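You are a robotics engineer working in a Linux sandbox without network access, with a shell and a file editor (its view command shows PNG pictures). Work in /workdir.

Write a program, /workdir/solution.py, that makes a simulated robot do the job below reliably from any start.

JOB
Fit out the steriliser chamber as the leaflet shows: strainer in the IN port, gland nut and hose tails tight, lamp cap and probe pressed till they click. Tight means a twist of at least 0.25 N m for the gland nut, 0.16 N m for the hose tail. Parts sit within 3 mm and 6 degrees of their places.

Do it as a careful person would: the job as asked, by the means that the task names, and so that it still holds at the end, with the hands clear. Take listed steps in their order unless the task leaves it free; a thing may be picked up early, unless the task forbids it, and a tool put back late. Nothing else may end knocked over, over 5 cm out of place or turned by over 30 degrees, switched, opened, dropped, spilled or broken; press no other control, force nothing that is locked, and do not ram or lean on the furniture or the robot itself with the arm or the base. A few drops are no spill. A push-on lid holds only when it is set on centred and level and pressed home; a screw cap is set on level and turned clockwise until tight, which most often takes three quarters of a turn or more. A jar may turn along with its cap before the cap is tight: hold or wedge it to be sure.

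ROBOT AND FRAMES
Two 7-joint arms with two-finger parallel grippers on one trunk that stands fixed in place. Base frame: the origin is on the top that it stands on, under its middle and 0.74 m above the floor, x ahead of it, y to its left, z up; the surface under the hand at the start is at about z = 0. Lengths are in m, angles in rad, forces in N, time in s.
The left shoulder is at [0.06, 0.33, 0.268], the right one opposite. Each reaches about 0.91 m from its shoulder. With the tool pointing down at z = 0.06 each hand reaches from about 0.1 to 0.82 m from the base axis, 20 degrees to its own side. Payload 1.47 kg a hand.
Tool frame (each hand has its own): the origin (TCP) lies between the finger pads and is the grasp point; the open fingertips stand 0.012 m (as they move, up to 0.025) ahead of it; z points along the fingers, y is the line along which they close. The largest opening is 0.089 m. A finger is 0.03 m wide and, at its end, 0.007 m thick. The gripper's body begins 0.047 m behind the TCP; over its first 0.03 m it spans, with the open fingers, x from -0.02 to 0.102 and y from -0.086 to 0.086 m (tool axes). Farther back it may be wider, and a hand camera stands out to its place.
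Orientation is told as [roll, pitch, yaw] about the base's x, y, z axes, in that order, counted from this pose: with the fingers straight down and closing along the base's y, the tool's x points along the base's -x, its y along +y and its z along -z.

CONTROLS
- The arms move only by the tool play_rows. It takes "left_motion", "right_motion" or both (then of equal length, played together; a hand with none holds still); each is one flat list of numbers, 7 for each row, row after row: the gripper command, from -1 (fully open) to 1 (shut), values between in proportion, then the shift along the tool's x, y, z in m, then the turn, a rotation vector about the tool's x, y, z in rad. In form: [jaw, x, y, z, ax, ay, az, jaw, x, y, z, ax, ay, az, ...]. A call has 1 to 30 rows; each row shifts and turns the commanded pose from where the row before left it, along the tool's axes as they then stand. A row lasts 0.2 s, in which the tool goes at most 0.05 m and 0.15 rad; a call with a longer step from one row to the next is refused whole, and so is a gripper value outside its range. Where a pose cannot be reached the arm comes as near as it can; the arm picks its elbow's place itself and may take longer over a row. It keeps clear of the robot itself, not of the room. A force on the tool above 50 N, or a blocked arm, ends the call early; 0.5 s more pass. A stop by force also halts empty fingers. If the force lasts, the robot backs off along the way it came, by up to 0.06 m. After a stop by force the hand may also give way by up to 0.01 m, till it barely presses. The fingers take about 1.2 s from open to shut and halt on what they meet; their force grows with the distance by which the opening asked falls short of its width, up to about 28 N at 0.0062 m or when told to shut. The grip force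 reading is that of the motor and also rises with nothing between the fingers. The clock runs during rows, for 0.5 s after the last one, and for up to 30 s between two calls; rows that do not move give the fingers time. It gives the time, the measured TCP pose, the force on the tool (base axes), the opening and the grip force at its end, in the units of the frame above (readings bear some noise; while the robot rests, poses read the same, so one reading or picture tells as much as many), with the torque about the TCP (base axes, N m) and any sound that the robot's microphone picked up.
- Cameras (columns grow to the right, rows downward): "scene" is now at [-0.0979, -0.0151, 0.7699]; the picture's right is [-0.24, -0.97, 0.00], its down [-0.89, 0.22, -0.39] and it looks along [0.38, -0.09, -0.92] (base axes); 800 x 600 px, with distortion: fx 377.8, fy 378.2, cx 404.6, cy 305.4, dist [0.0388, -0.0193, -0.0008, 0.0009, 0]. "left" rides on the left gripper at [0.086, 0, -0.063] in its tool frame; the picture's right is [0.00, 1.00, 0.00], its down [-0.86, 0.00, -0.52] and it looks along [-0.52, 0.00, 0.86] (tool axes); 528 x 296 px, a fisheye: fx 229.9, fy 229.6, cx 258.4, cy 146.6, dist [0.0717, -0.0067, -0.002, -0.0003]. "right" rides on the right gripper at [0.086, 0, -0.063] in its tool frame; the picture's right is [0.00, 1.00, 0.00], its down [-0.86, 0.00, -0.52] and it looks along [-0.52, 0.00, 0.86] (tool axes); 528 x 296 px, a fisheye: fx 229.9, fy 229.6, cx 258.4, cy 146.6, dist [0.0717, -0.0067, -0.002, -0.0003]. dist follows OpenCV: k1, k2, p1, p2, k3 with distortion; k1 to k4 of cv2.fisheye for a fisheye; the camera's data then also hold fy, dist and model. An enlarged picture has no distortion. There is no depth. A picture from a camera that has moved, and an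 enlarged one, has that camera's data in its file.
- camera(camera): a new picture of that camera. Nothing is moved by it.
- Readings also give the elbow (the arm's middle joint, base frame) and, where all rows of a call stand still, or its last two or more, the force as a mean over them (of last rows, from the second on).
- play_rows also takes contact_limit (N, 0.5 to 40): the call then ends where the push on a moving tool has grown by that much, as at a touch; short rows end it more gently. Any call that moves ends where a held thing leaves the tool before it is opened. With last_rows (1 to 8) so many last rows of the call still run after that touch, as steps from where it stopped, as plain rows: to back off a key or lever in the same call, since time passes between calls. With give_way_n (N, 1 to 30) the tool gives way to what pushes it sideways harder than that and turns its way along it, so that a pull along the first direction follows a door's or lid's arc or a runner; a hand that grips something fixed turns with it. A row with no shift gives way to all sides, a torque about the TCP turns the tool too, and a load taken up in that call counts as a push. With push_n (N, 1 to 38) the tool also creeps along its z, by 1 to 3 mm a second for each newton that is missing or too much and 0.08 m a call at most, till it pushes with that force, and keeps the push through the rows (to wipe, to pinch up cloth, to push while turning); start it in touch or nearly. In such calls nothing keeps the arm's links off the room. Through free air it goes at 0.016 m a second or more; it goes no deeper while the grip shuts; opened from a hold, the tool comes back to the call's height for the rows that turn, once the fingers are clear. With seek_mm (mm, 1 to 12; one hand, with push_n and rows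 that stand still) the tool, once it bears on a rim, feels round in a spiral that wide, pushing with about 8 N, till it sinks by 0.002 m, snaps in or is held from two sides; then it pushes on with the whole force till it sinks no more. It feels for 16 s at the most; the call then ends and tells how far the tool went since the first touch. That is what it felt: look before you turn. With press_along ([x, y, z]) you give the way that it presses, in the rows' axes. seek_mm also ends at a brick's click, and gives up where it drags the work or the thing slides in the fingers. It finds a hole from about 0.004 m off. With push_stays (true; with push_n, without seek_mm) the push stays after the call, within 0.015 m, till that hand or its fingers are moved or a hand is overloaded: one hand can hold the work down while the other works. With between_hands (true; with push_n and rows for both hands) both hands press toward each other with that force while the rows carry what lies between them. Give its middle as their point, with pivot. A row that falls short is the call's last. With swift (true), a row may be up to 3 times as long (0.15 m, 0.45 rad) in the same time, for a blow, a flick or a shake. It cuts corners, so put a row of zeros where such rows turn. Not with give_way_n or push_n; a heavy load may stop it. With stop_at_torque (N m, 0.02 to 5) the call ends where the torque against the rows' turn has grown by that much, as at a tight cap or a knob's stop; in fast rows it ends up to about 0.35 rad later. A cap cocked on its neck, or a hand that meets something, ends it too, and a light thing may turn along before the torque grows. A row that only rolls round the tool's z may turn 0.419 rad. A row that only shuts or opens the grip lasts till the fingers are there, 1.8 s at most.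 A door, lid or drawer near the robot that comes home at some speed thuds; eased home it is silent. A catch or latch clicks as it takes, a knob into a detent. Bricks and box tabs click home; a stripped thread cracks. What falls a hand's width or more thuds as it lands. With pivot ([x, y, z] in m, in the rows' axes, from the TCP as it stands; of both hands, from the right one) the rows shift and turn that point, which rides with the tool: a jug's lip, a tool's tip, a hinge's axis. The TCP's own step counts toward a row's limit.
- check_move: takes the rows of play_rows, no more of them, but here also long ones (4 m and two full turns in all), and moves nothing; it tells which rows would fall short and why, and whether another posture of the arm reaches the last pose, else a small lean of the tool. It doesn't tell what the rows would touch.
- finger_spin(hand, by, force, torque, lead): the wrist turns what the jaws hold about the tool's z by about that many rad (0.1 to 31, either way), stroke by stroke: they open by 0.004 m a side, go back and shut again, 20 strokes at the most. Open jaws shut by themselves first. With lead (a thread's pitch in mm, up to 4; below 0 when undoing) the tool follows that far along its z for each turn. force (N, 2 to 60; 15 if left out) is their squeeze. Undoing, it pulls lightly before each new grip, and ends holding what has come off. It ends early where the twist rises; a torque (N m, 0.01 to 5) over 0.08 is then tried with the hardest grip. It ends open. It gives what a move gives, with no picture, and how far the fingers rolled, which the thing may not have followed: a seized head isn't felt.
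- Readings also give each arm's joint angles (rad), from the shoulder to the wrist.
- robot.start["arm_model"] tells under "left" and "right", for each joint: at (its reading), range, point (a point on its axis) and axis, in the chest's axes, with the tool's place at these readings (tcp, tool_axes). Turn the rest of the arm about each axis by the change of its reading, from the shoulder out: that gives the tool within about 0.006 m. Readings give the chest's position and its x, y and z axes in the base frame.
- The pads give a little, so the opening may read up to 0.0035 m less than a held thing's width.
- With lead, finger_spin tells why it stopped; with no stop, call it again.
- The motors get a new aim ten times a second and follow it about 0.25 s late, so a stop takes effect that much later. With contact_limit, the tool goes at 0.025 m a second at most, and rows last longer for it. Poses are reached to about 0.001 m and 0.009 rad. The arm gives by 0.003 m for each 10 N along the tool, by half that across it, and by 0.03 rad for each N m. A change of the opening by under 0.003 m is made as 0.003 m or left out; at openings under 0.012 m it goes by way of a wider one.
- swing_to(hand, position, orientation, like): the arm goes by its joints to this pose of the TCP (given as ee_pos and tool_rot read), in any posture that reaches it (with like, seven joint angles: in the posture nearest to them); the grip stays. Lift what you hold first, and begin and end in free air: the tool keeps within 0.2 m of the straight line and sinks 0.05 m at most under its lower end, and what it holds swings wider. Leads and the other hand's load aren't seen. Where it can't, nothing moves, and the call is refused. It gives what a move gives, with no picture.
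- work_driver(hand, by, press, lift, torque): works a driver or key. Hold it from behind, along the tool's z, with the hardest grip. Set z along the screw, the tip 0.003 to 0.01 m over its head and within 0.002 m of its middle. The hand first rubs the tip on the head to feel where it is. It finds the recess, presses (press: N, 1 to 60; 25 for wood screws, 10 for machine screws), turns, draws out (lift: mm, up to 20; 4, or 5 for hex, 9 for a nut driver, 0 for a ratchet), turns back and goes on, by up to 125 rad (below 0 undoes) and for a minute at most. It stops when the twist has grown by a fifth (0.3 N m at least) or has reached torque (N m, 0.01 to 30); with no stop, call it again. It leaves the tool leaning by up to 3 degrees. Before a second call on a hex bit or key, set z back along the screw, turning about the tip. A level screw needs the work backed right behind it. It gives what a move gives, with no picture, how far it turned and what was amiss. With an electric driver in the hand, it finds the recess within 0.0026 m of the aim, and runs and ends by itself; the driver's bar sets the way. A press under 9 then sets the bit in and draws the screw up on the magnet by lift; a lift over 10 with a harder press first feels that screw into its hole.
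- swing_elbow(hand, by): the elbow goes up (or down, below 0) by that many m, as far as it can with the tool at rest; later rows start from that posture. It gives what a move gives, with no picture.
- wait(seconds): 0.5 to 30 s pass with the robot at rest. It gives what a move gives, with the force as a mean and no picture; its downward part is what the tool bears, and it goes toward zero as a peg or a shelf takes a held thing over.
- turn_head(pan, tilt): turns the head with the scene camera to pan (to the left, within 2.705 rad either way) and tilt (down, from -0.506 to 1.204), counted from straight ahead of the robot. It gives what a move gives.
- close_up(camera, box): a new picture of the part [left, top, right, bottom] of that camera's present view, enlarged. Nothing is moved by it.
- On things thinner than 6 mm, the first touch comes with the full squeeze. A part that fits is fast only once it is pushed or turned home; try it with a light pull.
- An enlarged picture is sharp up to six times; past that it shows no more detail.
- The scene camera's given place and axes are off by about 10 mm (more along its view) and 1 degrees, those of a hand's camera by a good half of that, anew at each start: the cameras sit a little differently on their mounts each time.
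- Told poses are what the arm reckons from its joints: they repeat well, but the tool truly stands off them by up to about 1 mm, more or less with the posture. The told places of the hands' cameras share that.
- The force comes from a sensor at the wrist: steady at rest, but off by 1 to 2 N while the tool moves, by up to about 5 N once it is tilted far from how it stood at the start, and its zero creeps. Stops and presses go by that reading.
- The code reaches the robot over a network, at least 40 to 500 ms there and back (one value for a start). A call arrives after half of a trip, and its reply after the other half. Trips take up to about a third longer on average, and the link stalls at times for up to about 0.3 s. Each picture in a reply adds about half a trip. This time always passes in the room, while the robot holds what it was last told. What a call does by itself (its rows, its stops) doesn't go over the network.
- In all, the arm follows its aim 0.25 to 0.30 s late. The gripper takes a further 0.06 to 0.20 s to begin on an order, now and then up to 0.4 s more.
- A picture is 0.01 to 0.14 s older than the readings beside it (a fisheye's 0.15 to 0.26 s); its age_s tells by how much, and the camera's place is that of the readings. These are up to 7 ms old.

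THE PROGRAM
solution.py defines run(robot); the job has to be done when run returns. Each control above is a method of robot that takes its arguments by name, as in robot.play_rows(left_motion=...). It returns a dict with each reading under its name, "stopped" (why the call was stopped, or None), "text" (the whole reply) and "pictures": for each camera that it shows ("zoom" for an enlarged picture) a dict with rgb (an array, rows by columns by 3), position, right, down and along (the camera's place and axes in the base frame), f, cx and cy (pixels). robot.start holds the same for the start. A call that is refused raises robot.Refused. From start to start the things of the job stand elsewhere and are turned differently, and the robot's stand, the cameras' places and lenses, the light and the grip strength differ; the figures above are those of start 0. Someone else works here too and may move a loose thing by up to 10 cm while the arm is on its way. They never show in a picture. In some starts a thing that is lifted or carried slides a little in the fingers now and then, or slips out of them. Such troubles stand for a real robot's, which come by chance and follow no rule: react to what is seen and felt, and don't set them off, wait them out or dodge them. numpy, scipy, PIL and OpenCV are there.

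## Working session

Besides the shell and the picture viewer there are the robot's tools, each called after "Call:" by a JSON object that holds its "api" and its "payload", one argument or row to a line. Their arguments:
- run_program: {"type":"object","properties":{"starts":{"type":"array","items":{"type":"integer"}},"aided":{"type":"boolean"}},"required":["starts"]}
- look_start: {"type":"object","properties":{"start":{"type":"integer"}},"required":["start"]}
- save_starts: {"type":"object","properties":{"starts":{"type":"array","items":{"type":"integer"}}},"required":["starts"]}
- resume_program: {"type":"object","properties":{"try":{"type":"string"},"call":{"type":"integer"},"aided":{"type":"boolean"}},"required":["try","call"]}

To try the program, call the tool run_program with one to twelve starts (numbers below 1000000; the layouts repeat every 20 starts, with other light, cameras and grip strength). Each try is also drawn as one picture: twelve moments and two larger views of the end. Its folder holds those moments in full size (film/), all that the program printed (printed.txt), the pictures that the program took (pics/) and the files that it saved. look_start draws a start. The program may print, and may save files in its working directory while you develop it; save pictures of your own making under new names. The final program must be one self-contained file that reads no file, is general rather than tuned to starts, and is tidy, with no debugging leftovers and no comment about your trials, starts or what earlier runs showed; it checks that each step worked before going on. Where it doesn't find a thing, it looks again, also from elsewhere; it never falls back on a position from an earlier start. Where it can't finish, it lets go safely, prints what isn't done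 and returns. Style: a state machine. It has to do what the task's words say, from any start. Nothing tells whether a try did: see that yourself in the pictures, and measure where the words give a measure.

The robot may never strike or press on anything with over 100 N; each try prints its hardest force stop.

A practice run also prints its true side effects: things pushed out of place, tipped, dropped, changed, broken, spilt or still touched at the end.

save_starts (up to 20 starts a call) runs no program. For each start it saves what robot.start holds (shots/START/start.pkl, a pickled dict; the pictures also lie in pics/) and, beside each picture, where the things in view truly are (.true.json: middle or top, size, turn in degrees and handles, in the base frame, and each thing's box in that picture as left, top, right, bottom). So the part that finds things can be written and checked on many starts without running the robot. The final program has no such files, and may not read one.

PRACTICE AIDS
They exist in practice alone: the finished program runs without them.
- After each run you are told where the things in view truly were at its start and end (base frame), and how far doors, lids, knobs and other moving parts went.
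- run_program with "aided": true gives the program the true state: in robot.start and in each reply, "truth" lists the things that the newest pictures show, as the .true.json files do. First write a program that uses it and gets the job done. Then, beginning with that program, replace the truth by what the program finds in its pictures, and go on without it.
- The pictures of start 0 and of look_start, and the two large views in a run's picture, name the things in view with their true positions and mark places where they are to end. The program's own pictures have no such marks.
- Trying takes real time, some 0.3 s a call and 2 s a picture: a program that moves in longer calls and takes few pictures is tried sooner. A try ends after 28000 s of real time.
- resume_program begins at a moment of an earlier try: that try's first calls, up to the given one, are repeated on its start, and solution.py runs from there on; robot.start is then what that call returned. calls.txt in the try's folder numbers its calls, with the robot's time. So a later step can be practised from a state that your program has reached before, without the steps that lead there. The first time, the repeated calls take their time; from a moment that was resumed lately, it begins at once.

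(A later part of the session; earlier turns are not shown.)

```bash
cd /workdir; cat src/g_world.py src/h_plan.py
```

```text
# ---------------------------------------------------------------- the table and the ways across it

LINK_RADII = (0.07, 0.07, 0.06, 0.05)
# Points of the hand, each with the distance that the robot keeps between it and the axis of the arm's foot.
HAND_POINTS = np.array([[0, 0, 0, 0.112], [0, 0, -0.1, 0.125], [0, 0, -0.2, 0.165], [0.092, 0, -0.08, 0.095],
                        [0, 0.06, -0.05, 0.095], [0, -0.06, -0.05, 0.095]])


@functools.cache
def hand_cloud(millimetres):
    """Points on the fingertips, and on the rest of the hand."""
    opening = millimetres / 1000
    tips = np.vstack([solid.skin(0.005) for solid in finger_solids(opening)])
    rest = np.vstack([solid.skin(0.014) for solid in hand_solids(opening) + CAMERA_SOLIDS])
    return tips[tips[:, 2] > -0.01], rest


def load_cloud(kind, hold):
    return apply(hold, np.vstack([solid.skin(0.008) for solid in kind.solids]))


def nearest(points, solids):
    """For each set of points, the least distance to any of the solids, told up to 0.03 m."""
    middles = points.mean(1)
    reach = length(points - middles[:, None]).max(1) + 0.03
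    gaps = np.full(len(points), 0.03)
    for solid in solids:
        near = solid.distance(middles) < reach
        if near.any():
            gaps[near] = np.minimum(gaps[near], solid.distance(points[near]).min(1))
    return gaps


class World:
    """Where things are, as far as they have been seen."""

    def __init__(self, rig):
        self.rig = rig
        self.chamber = self.leaflet = self.block = None
        self.scenery = []
        self.foreign = np.zeros((0, 3))     # places where there is no bare mat
        self.dropped = set()                # kinds of part that have left the fingers on the way
        self.parts = [Part(step.kind) for step in STEPS]
        self.stand = MAST + [s for arm in rig.arms for s in placed(ARM_FOOT, pose(arm.chain.shoulder * [1, 1, 0]))]

    def things(self, without=None):
        """All that stands on the table, but for one part."""
        solids = self.stand + self.scenery
        for shape, frame in [(CHAMBER, self.chamber), (LEAFLET, self.leaflet), (BLOCK, self.block),
                             *((part.kind.solids, part.frame) for part in self.parts if part is not without)]:
            if frame is not None:
                solids += placed(shape, frame)
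        return solids

    def upright_things(self):
        """The fixed things that a loose part cannot lie on."""
        fitted = [solid for part in self.parts if part.fitted for solid in placed(part.kind.solids, part.frame)]
        return self.stand + self.scenery + placed(LEAFLET, self.leaflet) + placed(CHAMBER[1:], self.chamber) + fitted

    def floor(self, spot):
        """The height of the surface at a spot: that of the chamber's plate, of the block or of the table."""
        for solid, frame in ((CHAMBER[0], self.chamber), (BLOCK[0], self.block)):
            if frame is not None and solid.at(frame).distance(vec(*spot[:2], solid.half[2])) < 0:
                return 2 * solid.half[2]
        return 0.0

    @staticmethod
    def arm_solids(arm, joints):
        tools, points, _ = arm.chain.forward(joints)
        corners = points[0, [1, 2, 3, 4, 6]]
        links = [rod(a - unit(b - a) * 0.04, b + unit(b - a) * 0.04, radius)
                 for a, b, radius in zip(corners[:-1], corners[1:], LINK_RADII)]
        return links + placed([box((-60, 112), (-90, 90), (-160, 25))], tools[0])

    def leeway(self, arm, corners, tools):
        """How much farther the arm stays from the other's shoulder and from its own foot than the robot demands."""
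        corners = np.concatenate([corners[:, 2:], tools[:, None, :3, 3]], 1)
        points = np.linspace(corners[:, :-1], corners[:, 1:], 6, axis=1).reshape(len(tools), -1, 1, 3)
        shoulder = self.rig.other(arm).chain.shoulder
        across = length(points - np.linspace(shoulder, shoulder * [0.3, 0.8, 1] + UP * 0.18, 4)).min((1, 2)) - 0.205
        hand = apply(tools, HAND_POINTS[:, :3])
        demanded = HAND_POINTS[:, 3] - 0.014 * np.clip((0.053 - hand[..., 2]) / 0.025, 0, 1)
        foot = (length(hand[..., :2] - arm.chain.shoulder[:2]) - demanded).min(1)
        return np.minimum(np.minimum(across, foot), 0.03)

    def clearance(self, arm, tools, joints, opening, solids, load=None):
        """The room left round the fingertips, round the rest of the hand and round the links."""
        tips, rest = hand_cloud(round(1000 * opening))
        tips, rest = apply(tools, tips if load is None else np.vstack([tips, load])), apply(tools, rest)
        corners = arm.chain.forward(joints)[1][:, [1, 2, 3, 4, 6]]
        others = [s for s in solids if length(s.frame[:2, 3] - arm.chain.shoulder[:2]) > 0.09]
        links = self.leeway(arm, corners, tools)
        for i, radius in enumerate(LINK_RADII):
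            points = np.linspace(corners[:, i], corners[:, i + 1], 8, axis=1)
            gaps = [solid.distance(points).min(1) for solid in others] + [points[..., 2].min(1)]
            links = np.minimum(links, np.min(gaps, 0) - radius)
        return (np.where(tips[..., 2].min(1) > 0.0003, nearest(tips, solids), -1),
                np.minimum(nearest(rest, solids), rest[..., 2].min(1)), links)

    def route(self, arm, begin, end, opening, solids, load=None, barred=()):
        """The quickest chain of (pose, posture) from begin to end that keeps well clear of the solids, or None."""

        def room(postures):
            tools = arm.chain.forward(postures)[0]
            return np.min(self.clearance(arm, tools, postures, opening, solids, load), 0)

        def free(first, last):
            postures = np.linspace(first, last, int(np.abs(last - first).max() / 0.05) + 3)
            gaps = room(postures)
            places = arm.chain.forward(postures)[0][:, :3, 3]
            from_ends = length(places[:, None] - places[[0, -1]])
            return (gaps >= np.minimum((gaps[[0, -1]] - 0.002 + 0.15 * from_ends).min(1), 0.018)).all()

        stops = [begin, end, *self.waypoints(arm, begin, end)]
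        postures = np.array([posture for _, posture in stops])
        times = np.abs(postures[:, None] - postures).max(2) + 1.2
        times[2:][room(postures[2:]) < 0.015] = np.inf
        for leg in barred:
            times[np.ix_(*[np.abs(postures - posture).max(1) < 0.2 for posture in leg])] = np.inf
        tested = set()
        while True:
            total, before = dijkstra(times, indices=0, return_predecessors=True)
            if np.isinf(total[1]):
                return None
            path = [1]
            while path[0]:
                path.insert(0, before[path[0]])
            for leg in zip(path[:-1], path[1:]):
                if leg not in tested and not free(*postures[list(leg)]):
                    times[leg] = np.inf
                    break
                tested.add(leg)
            else:
                return [stops[i] for i in path[1:]]

    @staticmethod
    def waypoints(arm, begin, end):
        """Poses above both ends of a journey, and postures with the hand drawn in."""
        stops = []
        for frame, posture in (begin, end):
            frames = shifted(frame, np.outer([0.04, 0.1, 0.18, 0.28], UP))
            solutions, margins = arm.chain.solve(frames, posture)
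            stops += [stop for *stop, margin in zip(frames, solutions, margins) if margin > 0.02]
        for share in (0, 0.5, 1):
            between = begin[1] + share * (end[1] - begin[1])
            for lean, elbow, wrist in ((-0.45, 2.3, 1.3), (-0.1, 1.7, 1.54)):
                posture = vec(between[0], lean, 0, elbow, 0, wrist, between[6])
                stops.append((arm.chain.forward(posture)[0][0], posture))
        return stops

    def travel(self, arm, goal, joints):
        """Takes the arm to the goal by a free route, and by another where the robot refuses that."""
        other, barred = self.rig.other(arm), []
        solids = self.things(arm.part) + self.arm_solids(other, other.joints)
        load = arm.part and load_cloud(arm.part.kind, arm.hold)
        while len(barred) < 3:
            stops = self.route(arm, (arm.aim, arm.joints), (goal, joints), max(arm.opening, arm.width), solids, load, barred)
            if not stops:
                break
            try:
                for frame, posture in stops:
                    self.go(arm, frame, posture)
                return
            except Unreachable:
                barred.append((arm.joints, posture))
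        raise Unreachable(f"no free way for the {arm.hand} arm")

    def go(self, arm, frame, posture):
        if np.abs(posture - arm.joints).max() < 0.7 and length((frame - arm.aim)[:2, 3]) < 0.015 and arm.can_glide(frame):
            arm.move(frame)
            return
        for leg in self.legs(arm, arm.joints, posture)[:-1]:
            arm.swing(arm.chain.forward(leg)[0][0], leg)
        arm.swing(frame, posture)

    def legs(self, arm, first, last):
        """Cuts a swing that would bow far from the straight line, so that it runs as foreseen."""
        places = arm.chain.forward(np.linspace(first, last, 21))[0][:, :3, 3]
        bow = length(places - np.linspace(places[0], places[-1], 21)).max()
        if bow < 0.15 and places[:, 2].min() > places[[0, -1], 2].min() - 0.035:
            return [last]
        return self.legs(arm, first, (first + last) / 2) + self.legs(arm, (first + last) / 2, last)

    @staticmethod
    def parking(arm):
        """Out to the arm's own side, with its camera on the table round its foot."""
        bearing = arm.chain.side * 1.05
        frame = pose(arm.chain.shoulder + [0.36 * math.cos(bearing), 0.36 * math.sin(bearing), 0.05],
                     tool_rotation(bearing + np.pi))
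        return frame, arm.chain.solve(frame)[0][0]

    def park(self, arm):
        frame, joints = self.parking(arm)
        if not same_pose(arm.aim, frame, 0.01, 0.1):
            self.travel(arm, frame, joints)


# ---------------------------------------------------------------- choosing grips

SPINS = np.arange(24) * np.pi / 12
LEANING_TILTS = (0, -0.2, -0.35, -0.5, -0.62, 0.2, 0.35, 0.5)
TURNING_TILTS = (-1.02, 1.02, 0.56, -0.56, 0.72, -0.72, 1.12)
ACROSS_TILTS = tuple(side * (LEVEL + lean) for lean in (0, -0.25, 0.25, -0.5, 0.5) for side in (1, -1))


def grasp_frame(kind, frame, tilt, past_axis):
    """The tool's pose in the frame of a part that rests like the given one, leaning from its axis by the tilt.

    On a lying part, the deeper corner of the pads reaches so far past its axis."""
    rotation, tip = tool_rotation(0, tilt), fingertip(kind.width)
    if past_axis:
        point = vec(0, 0, tip - (past_axis - 0.0152 * abs(math.cos(tilt))) / abs(math.sin(tilt)))
        along = np.linspace(-0.03, 0.03, 121)
        on_pad = point + along[:, None] * rotation[2]
        touching = (np.abs(on_pad[:, 0]) < 0.014) & (on_pad[:, 2] < tip)
        height = np.mean(kind.zone) - along[touching].mean()
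    else:
        point = vec(-(0.012 if kind is SEAL else 0.008) * np.clip(tilt / 0.3, -1, 1), 0, tip)
        height = kind.tip if frame[2, 2] > 0 else kind.height - kind.zone[1] + 0.004
    if abs(tilt) < 1.3:
        corners = (np.array([[-0.0152, 0, tip], [0.0152, 0, tip]]) - point) @ rotation[2]
        height = max(height, 0.002 - corners.min())
    grasp = pose(UP * height - rotation @ point, rotation)
    return pose(UP * kind.height, FINGERS_DOWN) @ grasp if frame[2, 2] < -0.7 else grasp


def grips_on(frames, grasp):
    """The tool's poses for a grasp on a part at each of the frames, turned about the part's axis."""
    if abs(frames[0, 2, 2]) > 0.7:
        spins = SPINS
    else:
        spins = vec(0, -0.25, 0.25) + (0 if grasp[0, 2] < 0 else np.pi)
    return (frames[:, None] @ pose(np.zeros(3), about_z(spins)) @ grasp).reshape(-1, 4, 4)


@dataclass
class Reach:
    """A pose to work at, and the pose and posture above it that it is reached from."""
    cost: float
    tool: np.ndarray
    above: np.ndarray
    joints: np.ndarray


@dataclass
class Target:
    """Poses that a part may be put at, from how far above, and whether they lie in the chamber."""
    frames: np.ndarray
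    rise: float
    fits: bool = False


@dataclass
class Plan:
    cost: float
    arm: Arm
    grasp: np.ndarray
    opening: float
    take: Reach
    put: Reach
    target: Target


class Planner:
    def __init__(self, world):
        self.world = world
        self.shunned = []       # (arm, pose, extra cost) where something went wrong

    def obstacles(self, arm, without):
        other = self.world.rig.other(arm)
        return self.world.things(without) + self.world.arm_solids(other, self.world.parking(other)[1])

    def best(self, arm, tools, opening, rise=None, without=None, after=None):
        """The cheapest of the poses, or None; it is reached from so far above, or else along the fingers."""
        solids = self.obstacles(arm, without)
        ways = UP * 0.015 - 0.06 * tools[:, :3, 2] if rise is None else np.tile(UP * rise, (len(tools), 1))
        low, margin = arm.chain.solve(tools)
        high, high_margin = arm.chain.solve(shifted(tools, ways), low)
        margin = np.minimum(margin, high_margin)
        costs = np.where(margin > 0.03, 3 * np.maximum(0.4 - margin, 0), np.inf) + length(tools[:, :3, 3] - arm.chain.shoulder)
        costs += 0.12 * np.abs(high - (arm.joints if after is None else after)).max(1)
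        for who, frame, extra in self.shunned:
            if who is arm:
                near = length(tools[:, :3, 3] - frame[:3, 3]) < 0.03
                costs[near & (length(rotvec_of(tools[:, :3, :3] @ frame[:3, :3].T)) < 0.4)] += extra
        for share in (0, 0.4, 1):
            good = np.isfinite(costs)
            if not good.any():
                return None
            tips, rest, links = self.world.clearance(arm, shifted(tools, ways * share)[good],
                                                     (low + share * (high - low))[good], opening, solids)
            crowded = 100 * np.maximum(0.008 - tips, 0) + 60 * np.maximum(0.02 - rest, 0) + 20 * np.maximum(0.03 - links, 0)
            costs[good] += np.where((tips > 0.0008) & (rest > 0.004) & (links > 0), crowded / (1 + 3 * share), np.inf)
        i = costs.argmin()
        return Reach(costs[i], tools[i], shifted(tools[i], ways[i]), high[i]) if np.isfinite(costs[i]) else None

    @staticmethod
    def lift_for(part):
        """A part that stands in a hole has to come straight up."""
        return 0.075 if part.upright and part.frame[2, 3] > 0.003 else None

    def takes(self, part, frames, tilts):
        """Ways to take the part where it stands or lies: (extra cost, arm, grasp, opening, reach)."""
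        kind = part.kind
        deep = None if abs(frames[0, 2, 2]) > 0.7 else min(kind.radius - 0.002, 0.013)
        choices = [(deep, 0.02, 0), (deep, 0.008, 0.6)] + ([(0.0055, 0.02, 1), (0.0055, 0.008, 1.6)] if deep else [])
        for arm in self.world.rig.arms:
            for rank, tilt in enumerate(tilts):
                for past_axis, play, worry in choices:
                    grasp = grasp_frame(kind, frames[0], tilt, past_axis)
                    take = self.best(arm, grips_on(frames, grasp), kind.width + play, self.lift_for(part), part)
                    if take:
                        yield worry + 0.1 * rank, arm, grasp, kind.width + play, take
                        break

    def put(self, arm, part, grasp, target, after=None):
        return self.best(arm, grips_on(target.frames, grasp), part.kind.width + 0.008, target.rise, part, after)

    def transfer(self, part, target, tilts):
        """The best way to take the part and put it at the target, or None."""
        plans = []
        for worry, arm, grasp, opening, take in self.takes(part, part.frame[None], tilts):
            put = self.put(arm, part, grasp, target, take.joints)
            if put:
                plans.append(Plan(worry + take.cost + put.cost, arm, grasp, opening, take, put, target))
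        for plan in sorted(plans, key=lambda plan: plan.cost):
            arm, over_part = plan.arm, (plan.take.above, plan.take.joints)
            solids, load = self.obstacles(arm, part), load_cloud(part.kind, inverse(plan.grasp))
            if (self.world.route(arm, self.world.parking(arm), over_part, plan.opening, solids)
                    and self.world.route(arm, over_part, (plan.put.above, plan.put.joints), part.kind.width, solids, load)):
                return plan
        return None

    def free_spots(self, part, count):
        """Open places on the table, those near the part first."""
        spots = grid(np.arange(0.14, 0.5, 0.02), np.arange(-0.56, 0.44, 0.02), [0.0])
        spots = spots[np.min([length(spots[:, :2] - arm.chain.shoulder[:2]) for arm in self.world.rig.arms], 0) > 0.25]
        room = np.min([solid.distance(spots + UP * z) for solid in self.world.things(part) for z in (0.01, 0.08)], 0)
        if len(self.world.foreign):
            room = np.minimum(room, 0.02 + KDTree(self.world.foreign).query(spots)[0])
        room -= max(part.kind.height / 2 - 0.025, 0)
        costs = length(spots - part.middle) + 6 * np.maximum(0.12 - room, 0) + np.where(room < 0.05, np.inf, 0)
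        chosen = []
        while len(chosen) < count and np.isfinite(costs.min()):
            chosen.append(spots[costs.argmin()])
            costs[length(spots - chosen[-1]) < 0.07] = np.inf
        return chosen

    def fitting(self, part, step):
        """Straight into the chamber; a leaning hand may have to let a long part slide the last of its way."""
        if part.inverted or (part.kind.stands and not part.upright):
            return None
        tilts = TURNING_TILTS if not part.upright else (0,) if part.kind.stands else LEANING_TILTS
        for short in (0, 0.012) if step.entry - step.deep > 0.05 else (0,):
            seat = self.world.chamber @ pose([*step.place, step.deep + short])
            plan = self.transfer(part, Target(seat[None], step.entry - seat[2, 3] + 0.014, True), tilts)
            if plan:
                return plan
        return None

    def standing_up(self, part):
        """Upright onto an open place."""
        spots = self.free_spots(part, 3) if part.kind.stands and not part.inverted else []
        return spots and self.transfer(part, Target(pose(spots), 0.05), LEANING_TILTS if part.upright else TURNING_TILTS)

    def laying_out(self, part):
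        """Lying onto an open place, turned so that a leaning hand can take it."""
        goals = []
        for spot in [] if part.upright else self.free_spots(part, 3):
            frames = np.array([part.kind.resting(spot, LEVEL, bearing) for bearing in SPINS[::2]])
            goals += [part.kind.settled(take.tool @ inverse(grasp))
                      for worry, _, grasp, _, take in self.takes(part, frames, TURNING_TILTS[:2]) if worry + take.cost < 1.6]
        return goals and self.transfer(part, Target(np.array(goals), 0.05), TURNING_TILTS if part.inverted else ACROSS_TILTS)

    def plan(self, part, step=None):
        """Into the chamber if that is easily done and a step is given, else first to a better place."""
        best, limit = None, np.inf
        ways = [lambda: step and self.fitting(part, step), lambda: self.standing_up(part), lambda: self.laying_out(part)]
        for way in ways:
            plan = way()
            if plan and plan.cost < limit:
                best, limit = plan, plan.cost - 1.2
            if best and (best.cost < 3 or part.moves > 1):
                break
        return best

    def hemmed_in(self, part):
        """Whether the parts that go in before this one would leave no easy way to take it."""
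        first = [step.kind for step in STEPS].index(part.kind)
        built = [solid for step in STEPS[:first] for solid in placed(step.kind.solids, seat_of(step, self.world.chamber))]
        scenery, self.world.scenery = self.world.scenery, self.world.scenery + built
        try:
            tilts = LEANING_TILTS if part.upright else TURNING_TILTS + ACROSS_TILTS
            return not any(worry + take.cost < 3 for worry, _, _, _, take in self.takes(part, part.frame[None], tilts))
        finally:
            self.world.scenery = scenery
```

```bash
cd /workdir; cat src/e_vision.py src/j_scout.py
```

```text
# ---------------------------------------------------------------- pictures

def told_pose(picture):
    axes = np.array([picture["right"], picture["down"], picture["along"]], float).T
    return pose(picture["position"], turn(rotvec_of(axes)))


@dataclass
class Calibration:
    """How a camera sits on its mount, and the tones in which it shows white."""
    correction: np.ndarray = field(default_factory=lambda: np.eye(4))
    white: np.ndarray = field(default_factory=lambda: np.zeros(3))


class View:
    """A picture with its lens and its camera's corrected pose."""

    def __init__(self, picture, told, calibration):
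        self.rgb = picture["rgb"]
        self.told, self.calibration = told, calibration
        self.frame = told @ calibration.correction
        self.focal = vec(picture["f"], picture.get("fy", picture["f"]))
        self.centre = vec(picture["cx"], picture["cy"])
        self.model, self.dist = picture.get("model"), picture.get("dist")
        self.size = vec(*self.rgb.shape[1::-1])
        self.blockers = []
        self.filtered = {}

    @property
    def eye(self):
        return self.frame[:3, 3]

    def behind(self, solids):
        """The same view with more things that may hide others."""
        view = copy.copy(self)
        view.blockers = [*self.blockers, *solids]
        return view

    def lens(self, points):
        """Pixels of points given in the camera's frame."""
        flat = points[..., :2] / np.maximum(points[..., 2:], 1e-3)
        if self.model == "fisheye":
            angle = np.arctan2(length(points[..., :2]), points[..., 2])
            flat = unit(points[..., :2]) * (angle * np.polyval([*self.dist[::-1], 1], angle ** 2))[..., None]
        elif self.model == "radial":
            k1, k2, p1, p2, k3 = self.dist
            x, y = flat[..., 0], flat[..., 1]
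            square = np.minimum(x * x + y * y, 2.5)
            scale = np.polyval([k3, k2, k1, 1], square)
            flat = np.stack([x * scale + 2 * p1 * x * y + p2 * (square + 2 * x * x),
                             y * scale + 2 * p2 * x * y + p1 * (square + 2 * y * y)], -1)
        return flat * self.focal + self.centre

    def project(self, points):
        return self.lens((points - self.eye) @ self.frame[:3, :3])

    def shows(self, pixels, border=2):
        return ((pixels > border) & (pixels < self.size - 1 - border)).all(-1)

    def visible(self, points):
        shown = self.shows(self.project(points))
        shown[shown] = ~hidden(points[shown], self.eye, self.blockers)
        return shown

    def covered(self, solids):
        """1 at the pixels that one of the solids covers, else 0."""
        mask = np.zeros(self.rgb.shape[:2], np.uint8)
        for solid in solids:
            points = (solid.skin(max(solid.half.max() / 5, 0.004)) - self.eye) @ self.frame[:3, :3]
            if solid.opaque and (points[:, 2] > 0.01).any():
                pixels = np.clip(self.lens(points[points[:, 2] > 0.01]), -2e4, 2e4).astype(np.int32)
                cv2.fillConvexPoly(mask, cv2.convexHull(pixels), 1)
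        return mask

    def tensor(self):
        """Edge strength, and edge direction as a doubled angle, at each pixel; the noise level is 1."""
        if "tensor" not in self.filtered:
            image = cv2.GaussianBlur(np.log(self.rgb.astype(np.float32) + 60), (0, 0), 1.0)
            across, down = cv2.Sobel(image, -1, 1, 0), cv2.Sobel(image, -1, 0, 1)
            xx, yy, xy = (across * across).sum(2), (down * down).sum(2), (across * down).sum(2)
            noise = 4 * np.median(xx + yy) + 0.002
            self.filtered["tensor"] = np.dstack([xx + yy, xx - yy, 2 * xy]) / np.float32(noise)
        return self.filtered["tensor"]

    def directions(self, blur):
        """The direction of clear edges, blurred by about so many pixels."""
        blur = 1.3 ** round(math.log(max(blur, 0.5), 1.3))
        if blur not in self.filtered:
            tensor = self.tensor()
            self.filtered[blur] = cv2.GaussianBlur(tensor[..., 1:] / (tensor[..., :1] + 1), (0, 0), blur)
        return self.filtered[blur]

    def tones(self):
        """Red against blue, green against both, and brightness, at each pixel."""
        if "tones" not in self.filtered:
            red, green, blue = cv2.split(np.log(cv2.blur(self.rgb, (3, 3)).astype(np.float32) + 12))
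            self.filtered["tones"] = np.dstack([red - blue, green - (red + blue) / 2, (red + green + blue) / 3])
        return self.filtered["tones"]

    def likeness(self, colour):
        """How well each pixel lies within the colour's ranges of tones, from 0 to 1."""
        if colour not in self.filtered:
            low, high = np.transpose(colour) + self.calibration.white
            outside = np.maximum(np.maximum(low - self.tones(), self.tones() - high), 0) / vec(0.045, 0.03, 0.25)
            self.filtered[colour] = np.exp(-(outside ** 2).sum(2)).astype(np.float32)
        return self.filtered[colour]

    def at(self, image, points):
        """The values of an image of this view where the points appear."""
        return sample(image, self.project(points)[:, None])[:, 0]


def sample(image, pixels):
    pixels = pixels.astype(np.float32)
    rows = pixels.reshape(-1, pixels.shape[-2], 2)
    values = np.concatenate([cv2.remap(image, rows[i:i + 30000], None, cv2.INTER_LINEAR)
                             for i in range(0, len(rows), 30000)])
    return values.reshape(pixels.shape[:-1] + image.shape[2:])


class Outline:
    """The edges of some solids that a view should show when the solids stand at a pose in its camera's frame."""

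    def __init__(self, view, solids, relative, spacing):
        self.view = view
        eye = inverse(relative)[:3, 3]
        points, tangents = map(np.vstack, zip(*(solid.edges(eye, spacing) for solid in solids)))
        seen = apply(relative, points)
        pixels = view.lens(seen)
        along = view.lens(seen + 1e-4 * tangents @ relative[:3, :3].T) - pixels
        facing = ~hidden(points, eye, solids)
        keep = facing & view.shows(pixels, 4) & (seen[:, 2] > 0.02)
        keep[keep] = ~hidden(apply(view.frame, seen[keep]), view.eye, view.blockers)
        self.shown = keep.sum() / max(facing.sum(), 1)
        self.points, self.pixels = points[keep], pixels[keep]
        self.normals = unit(along[keep, ::-1] * vec(1, -1))
        self.doubled = np.c_[self.normals[:, 0] ** 2 - self.normals[:, 1] ** 2, 2 * self.normals.prod(1)]
        self.scale = view.focal[0] / np.abs(relative[2, 3])

    def agreement(self, relatives, blur):
        """How well the picture's edges run along the outline, from -1 to 1, at each of many poses."""
        if len(self.points) < 8:
            return np.zeros(len(relatives))
        values = sample(self.view.directions(blur * self.scale), self.view.lens(apply(relatives, self.points)))
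        return (values * self.doubled).sum(-1).mean(-1) * min(self.shown / 0.7, 1)

    def match(self, reach):
        """Finds the picture's edge beside each point of the outline, and how much to trust it."""
        self.targets, self.trust = self.pixels, np.zeros(len(self.points))
        if not len(self.points):
            return
        span = max(reach * self.scale, 1.5)
        offsets = np.linspace(-span, span, 2 * int(2 * span) + 1)
        tensor = sample(self.view.tensor(), self.pixels[:, None] + self.normals[:, None] * offsets[:, None])
        aligned = (tensor[..., 1:] * self.doubled[:, None]).sum(-1)
        strength = np.sqrt(np.maximum(tensor[..., 0] + aligned, 0) / 2)
        before, here, after = strength[:, :-2], strength[:, 1:-1], strength[:, 2:]
        quality = np.clip(aligned / (tensor[..., 0] + 2), 0, 1)[:, 1:-1] ** 3 * ((here >= before) & (here > after))
        merit = quality * here ** 0.5 * np.exp(-1.5 * (offsets[1:-1] / span) ** 2)
        pick = np.arange(len(merit)), merit.argmax(1)
        bend = np.minimum(before[pick] - 2 * here[pick] + after[pick], -1e-6)
        fine = np.clip((before[pick] - after[pick]) / bend / 2, -0.5, 0.5) * (offsets[1] - offsets[0])
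        self.targets = self.pixels + self.normals * (offsets[1:-1][pick[1]] + fine)[:, None]
        self.trust = quality[pick]

    def misfit(self, relative):
        """Distance in m from each point of the outline to the edge that it was matched with."""
        return ((self.view.lens(apply(relative, self.points)) - self.targets) * self.normals).sum(1) / self.scale


def refine(sightings, values, spread, reaches, spacing=0.002, prior=None):
    """Fits values to the edges in pictures; a sighting is (view, solids, values -> pose in the camera's frame).

    Returns the values and the share of the outline that lies on an edge of the picture."""
    values = np.array(values, float)
    prior = values.copy() if prior is None else prior
    for reach in reaches:
        outlines = [Outline(view, solids, relative(values), spacing) for view, solids, relative in sightings]
        for outline in outlines:
            outline.match(reach)
        trust = np.concatenate([outline.trust for outline in outlines])
        if len(trust) < 8:
            return values, 0.0

        def misfit(trial):
            return np.concatenate([o.misfit(s[2](trial)) for o, s in zip(outlines, sightings)])

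        errors = misfit(values)
        slopes = np.array([misfit(values + 0.01 * step) - errors for step in np.diag(spread)]).T / 0.01
        change = np.zeros(len(values))
        for width in reach * vec(0.6, 0.4, 0.3, 0.25, 0.25):
            weight = trust / (1 + ((errors + slopes @ change) / width) ** 2) ** 2 * spacing / 0.01 / 0.0003 ** 2
            change = np.linalg.solve(slopes.T @ (slopes * weight[:, None]) + np.eye(len(values)),
                                     (prior - values) / spread - slopes.T @ (weight * errors))
        values += change * spread
        errors += slopes @ change
    return values, float(np.mean(trust / (1 + (errors / (0.5 * reaches[-1])) ** 4)))


def nudge(values):
    """A small change of pose from three shifts and a rotation vector."""
    return pose(values[:3], turn(values[3:6]))


def standing(values):
    """The pose of a thing on the table from x, y and its turn."""
    return pose([values[0], values[1], 0], about_z(values[2]))


def spread_over(*halves, step):
    """Shifts on a grid, out to the given distance along each axis."""
    return grid(*[np.arange(-round(half / step), round(half / step) + 1) * step for half in halves])


def sweep(view, solids, frames, shifts, step, spacing=0.003, merit=None):
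    """Tries each pose at all the shifts; returns each at the shift where its outline agrees best, the best first."""
    to_camera, results = inverse(view.frame), []
    for frame in frames:
        trials = shifted(frame, shifts)
        scores = Outline(view, solids, to_camera @ frame, spacing).agreement(to_camera @ trials, step / 2)
        if merit:
            scores = scores + merit(trials)
        results.append((scores.max(), trials[scores.argmax()]))
    return [frame for _, frame in sorted(results, key=lambda result: -result[0])]


# ---------------------------------------------------------------- finding things on the table

CELL = 0.003
TABLE_X, TABLE_Y = np.arange(-0.09, 0.7, CELL), np.arange(-0.75, 0.55, CELL)
TABLE = grid(TABLE_X, TABLE_Y, [0.0])
COARSE, COARSE_SHAPE = grid(TABLE_X[::3], TABLE_Y[::3], [0.0]), (len(TABLE_X[::3]), -1)


def peaks(view, image, height, size, count):
    """Places on the table over which an image of the view is strongest, in patches of about that size."""
    chart = view.at(image, TABLE + UP * height).reshape(len(TABLE_X), -1)
    chart = ndimage.gaussian_filter(chart, size / 3 / CELL)
    tops = np.flatnonzero((chart == ndimage.maximum_filter(chart, int(size / CELL) | 1)) & (chart > 0.06))
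    return TABLE[tops[np.argsort(-chart.flat[tops])[:count]]]


def find_standing(view, solids, places, yaws, reach, step, colour=None):
    """A large thing that stands within reach of one of the places; returns its pose and how well it is seen there."""
    frames = [standing([*place[:2], yaw]) for place in places for yaw in yaws]
    if not frames:
        return None, 0.0
    core = 0.1 * solids[0].frame[:3, 3] + 0.9 * solids[0].skin(0.03)

    def tinted(trials):
        return sample(view.likeness(colour), view.project(apply(trials, core))).mean(-1) if colour else np.ones(len(trials))
    found = sweep(view, solids, frames, spread_over(*reach, 0, step=step), step, 2.5 * step, tinted)[0]
    values, _ = refine([(view, solids, lambda v: inverse(view.frame) @ standing(v))], [*found[:2, 3], yaw_of(found)],
                       vec(0.02, 0.02, 0.1), [2 * step, step, 0.003], 0.005)
    found, relative = standing(values), inverse(view.frame) @ standing(values)
    return found, Outline(view, solids, relative, 0.005).agreement(relative[None], 0.002)[0] * tinted(found[None])[0]


class Scout:
    """Finds the things on the table, with the scene camera and, where that is not enough, with the hands' cameras."""

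    def __init__(self, world, eyes):
        self.world, self.rig, self.eyes = world, world.rig, eyes

    def clear_the_view(self):
        for arm in self.rig.arms:
            self.world.park(arm)
        return [solid for arm in self.rig.arms for solid in self.world.arm_solids(arm, arm.joints)[:4]]

    def look_round(self):
        """A first look, which is exact enough to move the arms over the table."""
        world, rig = self.world, self.rig
        world.scenery = [box((0, 900), (-700, 600), (0, 150)), box((450, 900), (-500, 400), (0, 275))]
        self.clear_the_view()
        for pan in (0.0, -0.25, 0.25):
            rig.call("turn_head", pan=pan, tilt=1.1)
            view = rig.look()
            world.leaflet, leaflet = find_standing(view, LEAFLET, [(0.6, -0.05)], np.arange(-7, 8) * 0.04, (0.2, 0.33), 0.006)
            world.chamber, chamber = find_standing(view.behind(placed(LEAFLET, world.leaflet)), CHAMBER, [(0.32, -0.03)],
                                                   np.arange(-3, 4) * 0.06, (0.17, 0.3), 0.005)
            if min(leaflet, chamber) > RECOGNISED:
                rig.calibration.white = white_of(view, world.chamber)
                self.find_boxes(view)
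                world.scenery += [box((0, 900), (-700, 600), (0, 50))]
                if world.block is not None:
                    world.scenery += placed([box((-110, 110), (-35, 35), (0, 130))], world.block)
                return
        raise Setback("the chamber and its leaflet are not to be seen")

    def calibrate(self):
        """Finds how the scene camera sits, from the chamber whose place the hands have measured."""
        chamber = self.world.chamber
        self.rig.calibration = Calibration()
        view = self.rig.look(chamber[:3, 3] + UP * 0.04, 0.15)
        found = sweep(view, CHAMBER, [chamber], spread_over(0.054, 0.054, 0, step=0.003), 0.003, 0.004)[0]
        values, _ = refine([(view, CHAMBER, lambda v: inverse(view.told @ nudge(v)) @ chamber)],
                           np.r_[(chamber - found)[:3, 3] @ view.frame[:3, :3], 0, 0, 0], np.repeat([0.012, 0.017], 3),
                           [0.005, 0.003, 0.002, 0.001], prior=np.zeros(6))
        view.frame = view.told @ nudge(values)
        self.rig.calibration = Calibration(nudge(values), white_of(view, chamber))
        leaflet = self.world.leaflet
        self.world.leaflet, _ = find_standing(self.rig.look(), LEAFLET, [leaflet[:2, 3]],
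                                              yaw_of(leaflet) + np.arange(-2, 3) * 0.03, (0.06, 0.06), 0.004)

    def find_boxes(self, view):
        """The wooden block and the carton."""
        view = view.behind(placed(LEAFLET, self.world.leaflet))
        brown = view.likeness(BROWN) * (1 - view.covered(view.blockers))
        yaws = np.arange(0, np.pi, 0.07)
        carton, score = find_standing(view, CARTON, peaks(view, brown, 0.08, 0.15, 2), yaws, (0.06, 0.06), 0.006, BROWN)
        self.world.scenery = placed(CARTON, carton) if score > RECOGNISED else []
        view = view.behind(self.world.scenery)
        brown *= 1 - cv2.dilate(view.covered(self.world.scenery), np.ones((15, 15)))
        block, score = find_standing(view, BLOCK, peaks(view, brown, 0.028, 0.1, 3), yaws, (0.04, 0.04), 0.004, BROWN)
        self.world.block = block if score > RECOGNISED else None

    def sight(self, view, kinds):
        """All that looks like one of these kinds of part in an enlarged picture."""
        world, edges = self.world, view.tensor()[..., 0]
        busy = np.minimum(3 * cv2.GaussianBlur(edges / (edges + 4), (0, 0), 4), 1) * (1 - view.covered(view.blockers))
        sightings = []
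        for kind in kinds:
            if kind.hole and world.block is not None:
                for spot in apply(world.block, np.array([[kind.hole, 0, 0.006], [-kind.hole, 0, 0.006]])):
                    if view.visible(spot[None] + UP * kind.height)[0]:
                        sightings.append(recognise(view.behind(placed(BLOCK, world.block)), kind, [kind.resting(spot)], 0.004))
            if not kind.hole or kind in world.dropped:
                for spot in peaks(view, view.likeness(kind.colour) * busy, kind.radius, kind.width, 4):
                    spot[2] = world.floor(spot)
                    frames = kind.rests(spot, [LEVEL] if kind.hole else None)
                    sightings.append(recognise(view, kind, frames, 0.01 + kind.height / 4))
        fixed = world.upright_things()
        return [sighting for sighting in sightings if sighting.score > 0.6 * RECOGNISED
                and nearest(apply(sighting.frame, sighting.kind.core)[None], fixed)[0] > -0.004]

    @staticmethod
    def assign(sightings, parts):
        """Gives each part the best sighting of its kind, and no place to two parts."""
        chosen = {}
        for sighting in sorted(sightings, key=lambda sighting: -sighting.score):
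            waiting = [part for part in parts if part.kind is sighting.kind and part not in chosen]
            if waiting and not any(length((sighting.middle - other.middle)[:2]) < 0.7 * (sighting.kind.radius + other.kind.radius)
                                   for other in chosen.values()):
                chosen[waiting[0]] = sighting
        for part in parts:
            part.frame = chosen[part].frame if part in chosen else None
        return chosen

    def overview(self):
        """Enlarged pictures of the whole table from the scene camera and from the parked hands."""
        world, rig = self.world, self.rig
        arms = self.clear_the_view()
        self.find_boxes(rig.look())
        views = [rig.look(spot, 0.19).behind(arms) for spot in grid([0.12, 0.42], [-0.5, -0.23, 0.04, 0.31], [0.0])]
        views += [arm.look(vec(x, 0.5 * arm.chain.side, 0), 0.15) for arm in rig.arms for x in (0.07, 0.28)]
        return [view.behind(world.upright_things()) for view in views]

    def look_over(self, spot):
        """A picture of a spot from a hand above it, as steeply as can be, or None."""
        for tilt in (-0.3, 0.0, 0.3):
            options = [(reach, arm) for arm in self.rig.arms
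                       if (reach := self.eyes.vantage(arm, spot, SPINS[::2], [tilt], 0.32))]
            for reach, arm in sorted(options, key=lambda option: option[0].cost):
                try:
                    self.world.park(self.rig.other(arm))
                    self.world.travel(arm, reach.tool, reach.joints)
                    return arm.look(spot, 0.11).behind(self.world.upright_things())
                except Unreachable:
                    continue
        return None

    def chart(self, views):
        """Notes where something else than the mat shows; returns how much each place calls for a closer look."""
        seen, bare = np.zeros((2, len(COARSE)), bool)
        solids = self.world.things()
        for view in views:
            visible = view.behind(solids).visible(COARSE)
            seen |= visible
            bare |= visible & (view.at(view.likeness(MAT), COARSE) > 0.3)
        foreign = ndimage.binary_opening((seen & ~bare).reshape(COARSE_SHAPE), np.ones((2, 2))).ravel()
        self.world.foreign = COARSE[foreign]
        free = np.min([solid.distance(COARSE + UP * 0.015) for solid in solids], 0) > 0
        within = (np.abs(COARSE[:, 0] - 0.28) < 0.3) & (np.abs(COARSE[:, 1] + 0.1) < 0.55) & (COARSE[:, 0] < self.reach_x())
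        return np.where(seen, 0.03, 1.0) * free * within * ~foreign

    def reach_x(self):
        """Nothing lies behind the leaflet."""
        across = (COARSE - self.world.leaflet[:3, 3]) @ self.world.leaflet[:3, 1]
        return np.where(np.abs(across) < 0.25, self.world.leaflet[0, 3] - 0.09, np.inf)

    def find_parts(self, needed):
        """Finds all loose parts, and searches on for the needed one; tells whether that one was found."""
        parts = [part for part in self.world.parts if not part.fitted]
        kinds = list(dict.fromkeys(part.kind for part in parts))
        views = self.overview()
        sightings = [sighting for view in views for sighting in self.sight(view, kinds)]
        chosen = self.assign(sightings, parts)
        calling = self.chart(views)
        for looks in range(20):
            doubtful = [sighting for sighting in chosen.values() if sighting.score < CERTAIN and not sighting.close]
            if doubtful:
                spot = doubtful[0].middle
            elif len(chosen) < len(parts) and (needed not in chosen or looks < 5):
                spot = COARSE[ndimage.gaussian_filter(calling.reshape(COARSE_SHAPE), 4).argmax()]
            else:
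                break
            calling[length(COARSE - spot) < 0.1] *= 0.01
            view = self.look_over(spot)
            closer = self.sight(view, kinds) if view else doubtful[:1]
            for sighting in closer:
                sighting.close = True
            sightings = [sighting for sighting in sightings if not doubtful or length(sighting.middle - spot) > 0.03]
            sightings += [sighting for sighting in closer if sighting.score > RECOGNISED]
            chosen = self.assign(sightings, parts)
        return needed in chosen
```

```bash
cd /workdir; ls runs | tail -8; cat lg.sh st.sh; ls runs/028_start0 | head -80 | tr '\n' ' '; grep -n "STATE" runs/028_start0/log.txt | head -60
```

```text
023_start0
024_start0
025_start0
026_start0
028_start0
028_start1
028_start2
028_start3
#!/bin/bash
# lg.sh run from-pattern [n]
sed -n "/$2/,\$p" /workdir/runs/$1/log.txt | grep -v "# pic\|check_move" | sed -e "s/\(left\|right\) joints allow a turn about the tool's z of: \[[^]]*\]//" -e 's/play_ //' -e "s/'contact_limit'/cl/" -e 's/array//g' -e 's/, /,/g' -e 's/  */ /g' | cut -c1-${4:-300} | head -${3:-60}
#!/bin/bash
# st.sh run [from-pattern] [grep] : terse state lines
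cd /workdir
for r in runs/$1*; do echo "== $r"; sed -n "/${2:-.}/,\$p" $r/log.txt | grep -v "^  #" | grep "${3:-.}" | sed -e 's/array//g' -e 's/np.float64//g' -e 's/  */ /g' -e 's/, /,/g' -e 's/\[ /[/g' -e 's/ \]/]/g' | cut -c1-${W:-170} | head -${N:-200}; done
calls.txt cp_109_check.pkl cp_112_choose.pkl cp_112_take.pkl cp_127_choose.pkl cp_127_take.pkl cp_136_insert.pkl cp_142_screw.pkl cp_1956_check.pkl cp_1959_screw.pkl cp_244_check.pkl cp_247_choose.pkl cp_247_take.pkl cp_257_insert.pkl cp_267_check.pkl cp_270_choose.pkl cp_270_take.pkl cp_280_insert.pkl cp_292_check.pkl cp_295_choose.pkl cp_295_take.pkl cp_310_choose.pkl cp_310_take.pkl cp_319_insert.pkl cp_329_check.pkl cp_332_choose.pkl cp_332_take.pkl cp_339_find_parts.pkl cp_33_find_parts.pkl cp_357_choose.pkl cp_357_take.pkl cp_372_choose.pkl cp_372_take.pkl cp_382_insert.pkl cp_388_screw.pkl cp_4482_check.pkl cp_4485_screw.pkl cp_52_choose.pkl cp_52_take.pkl cp_61_insert.pkl cp_70_check.pkl cp_73_choose.pkl cp_73_take.pkl cp_87_insert.pkl cp_95_check.pkl cp_98_press.pkl film film.png log.txt pics pics.pkl printed.txt solution.py 1:STATE look_round sleeve call 0 time 0.0 real 0
7:STATE calibrate sleeve call 5 time 10.1 real 33
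33:STATE find_parts sleeve call 33 time 61.3 real 147
55:STATE choose sleeve call 52 time 112.0 real 320
57:STATE take sleeve call 52 time 112.0 real 324
67:STATE insert sleeve call 61 time 140.3 real 386
78:STATE check sleeve call 70 time 158.7 real 447
82:STATE choose seal call 73 time 161.6 real 456
84:STATE take seal call 73 time 161.6 real 456
100:STATE insert seal call 87 time 185.4 real 509
110:STATE check seal call 95 time 195.3 real 542
114:STATE press seal call 98 time 198.1 real 550
127:STATE check seal call 109 time 215.8 real 595
131:STATE choose nut call 112 time 218.1 real 601
133:STATE take nut call 112 time 218.1 real 602
144:STATE set_down nut call 122 time 244.5 real 657
150:STATE choose nut call 127 time 254.2 real 685
152:STATE take nut call 127 time 254.2 real 685
162:STATE insert nut call 136 time 270.9 real 721
170:STATE screw nut call 142 time 282.5 real 758
274:STATE check nut call 244 time 454.8 real 1404
278:STATE choose lamp call 247 time 457.8 real 1411
280:STATE take lamp call 247 time 457.8 real 1412
291:STATE insert lamp call 257 time 482.4 real 1458
303:STATE check lamp call 267 time 502.5 real 1523
307:STATE choose cap call 270 time 505.4 real 1532
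309:STATE take cap call 270 time 505.4 real 1533
320:STATE insert cap call 280 time 528.8 real 1580
334:STATE check cap call 292 time 547.1 real 1645
338:STATE choose strainer call 295 time 550.2 real 1654
340:STATE take strainer call 295 time 550.2 real 1656
351:STATE set_down strainer call 305 time 571.0 real 1694
357:STATE choose strainer call 310 time 581.5 real 1717
359:STATE take strainer call 310 time 581.5 real 1717
369:STATE insert strainer call 319 time 598.5 real 1750
381:STATE check strainer call 329 time 620.3 real 1812
385:STATE choose tail call 332 time 623.2 real 1819
387:STATE take tail call 332 time 623.2 real 1820
394:STATE recover tail call 337 time 633.8 real 1842
397:STATE find_parts tail call 339 time 639.9 real 1853
417:STATE choose tail call 357 time 684.6 real 1983
419:STATE take tail call 357 time 684.6 real 1985
428:STATE set_down tail call 365 time 707.4 real 2035
436:STATE choose tail call 372 time 720.9 real 2078
438:STATE take tail call 372 time 720.9 real 2078
449:STATE insert tail call 382 time 739.5 real 2118
457:STATE screw tail call 388 time 752.2 real 2160
2025:STATE recover tail call 1954 time 2553.1 real 9302
2028:STATE check tail call 1956 time 2557.7 real 9312
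2032:STATE screw tail call 1959 time 2560.2 real 9318
4555:STATE recover tail call 4480 time 5383.7 real 23407
4558:STATE check tail call 4482 time 5388.2 real 23423
4562:STATE screw tail call 4485 time 5390.7 real 23437
```

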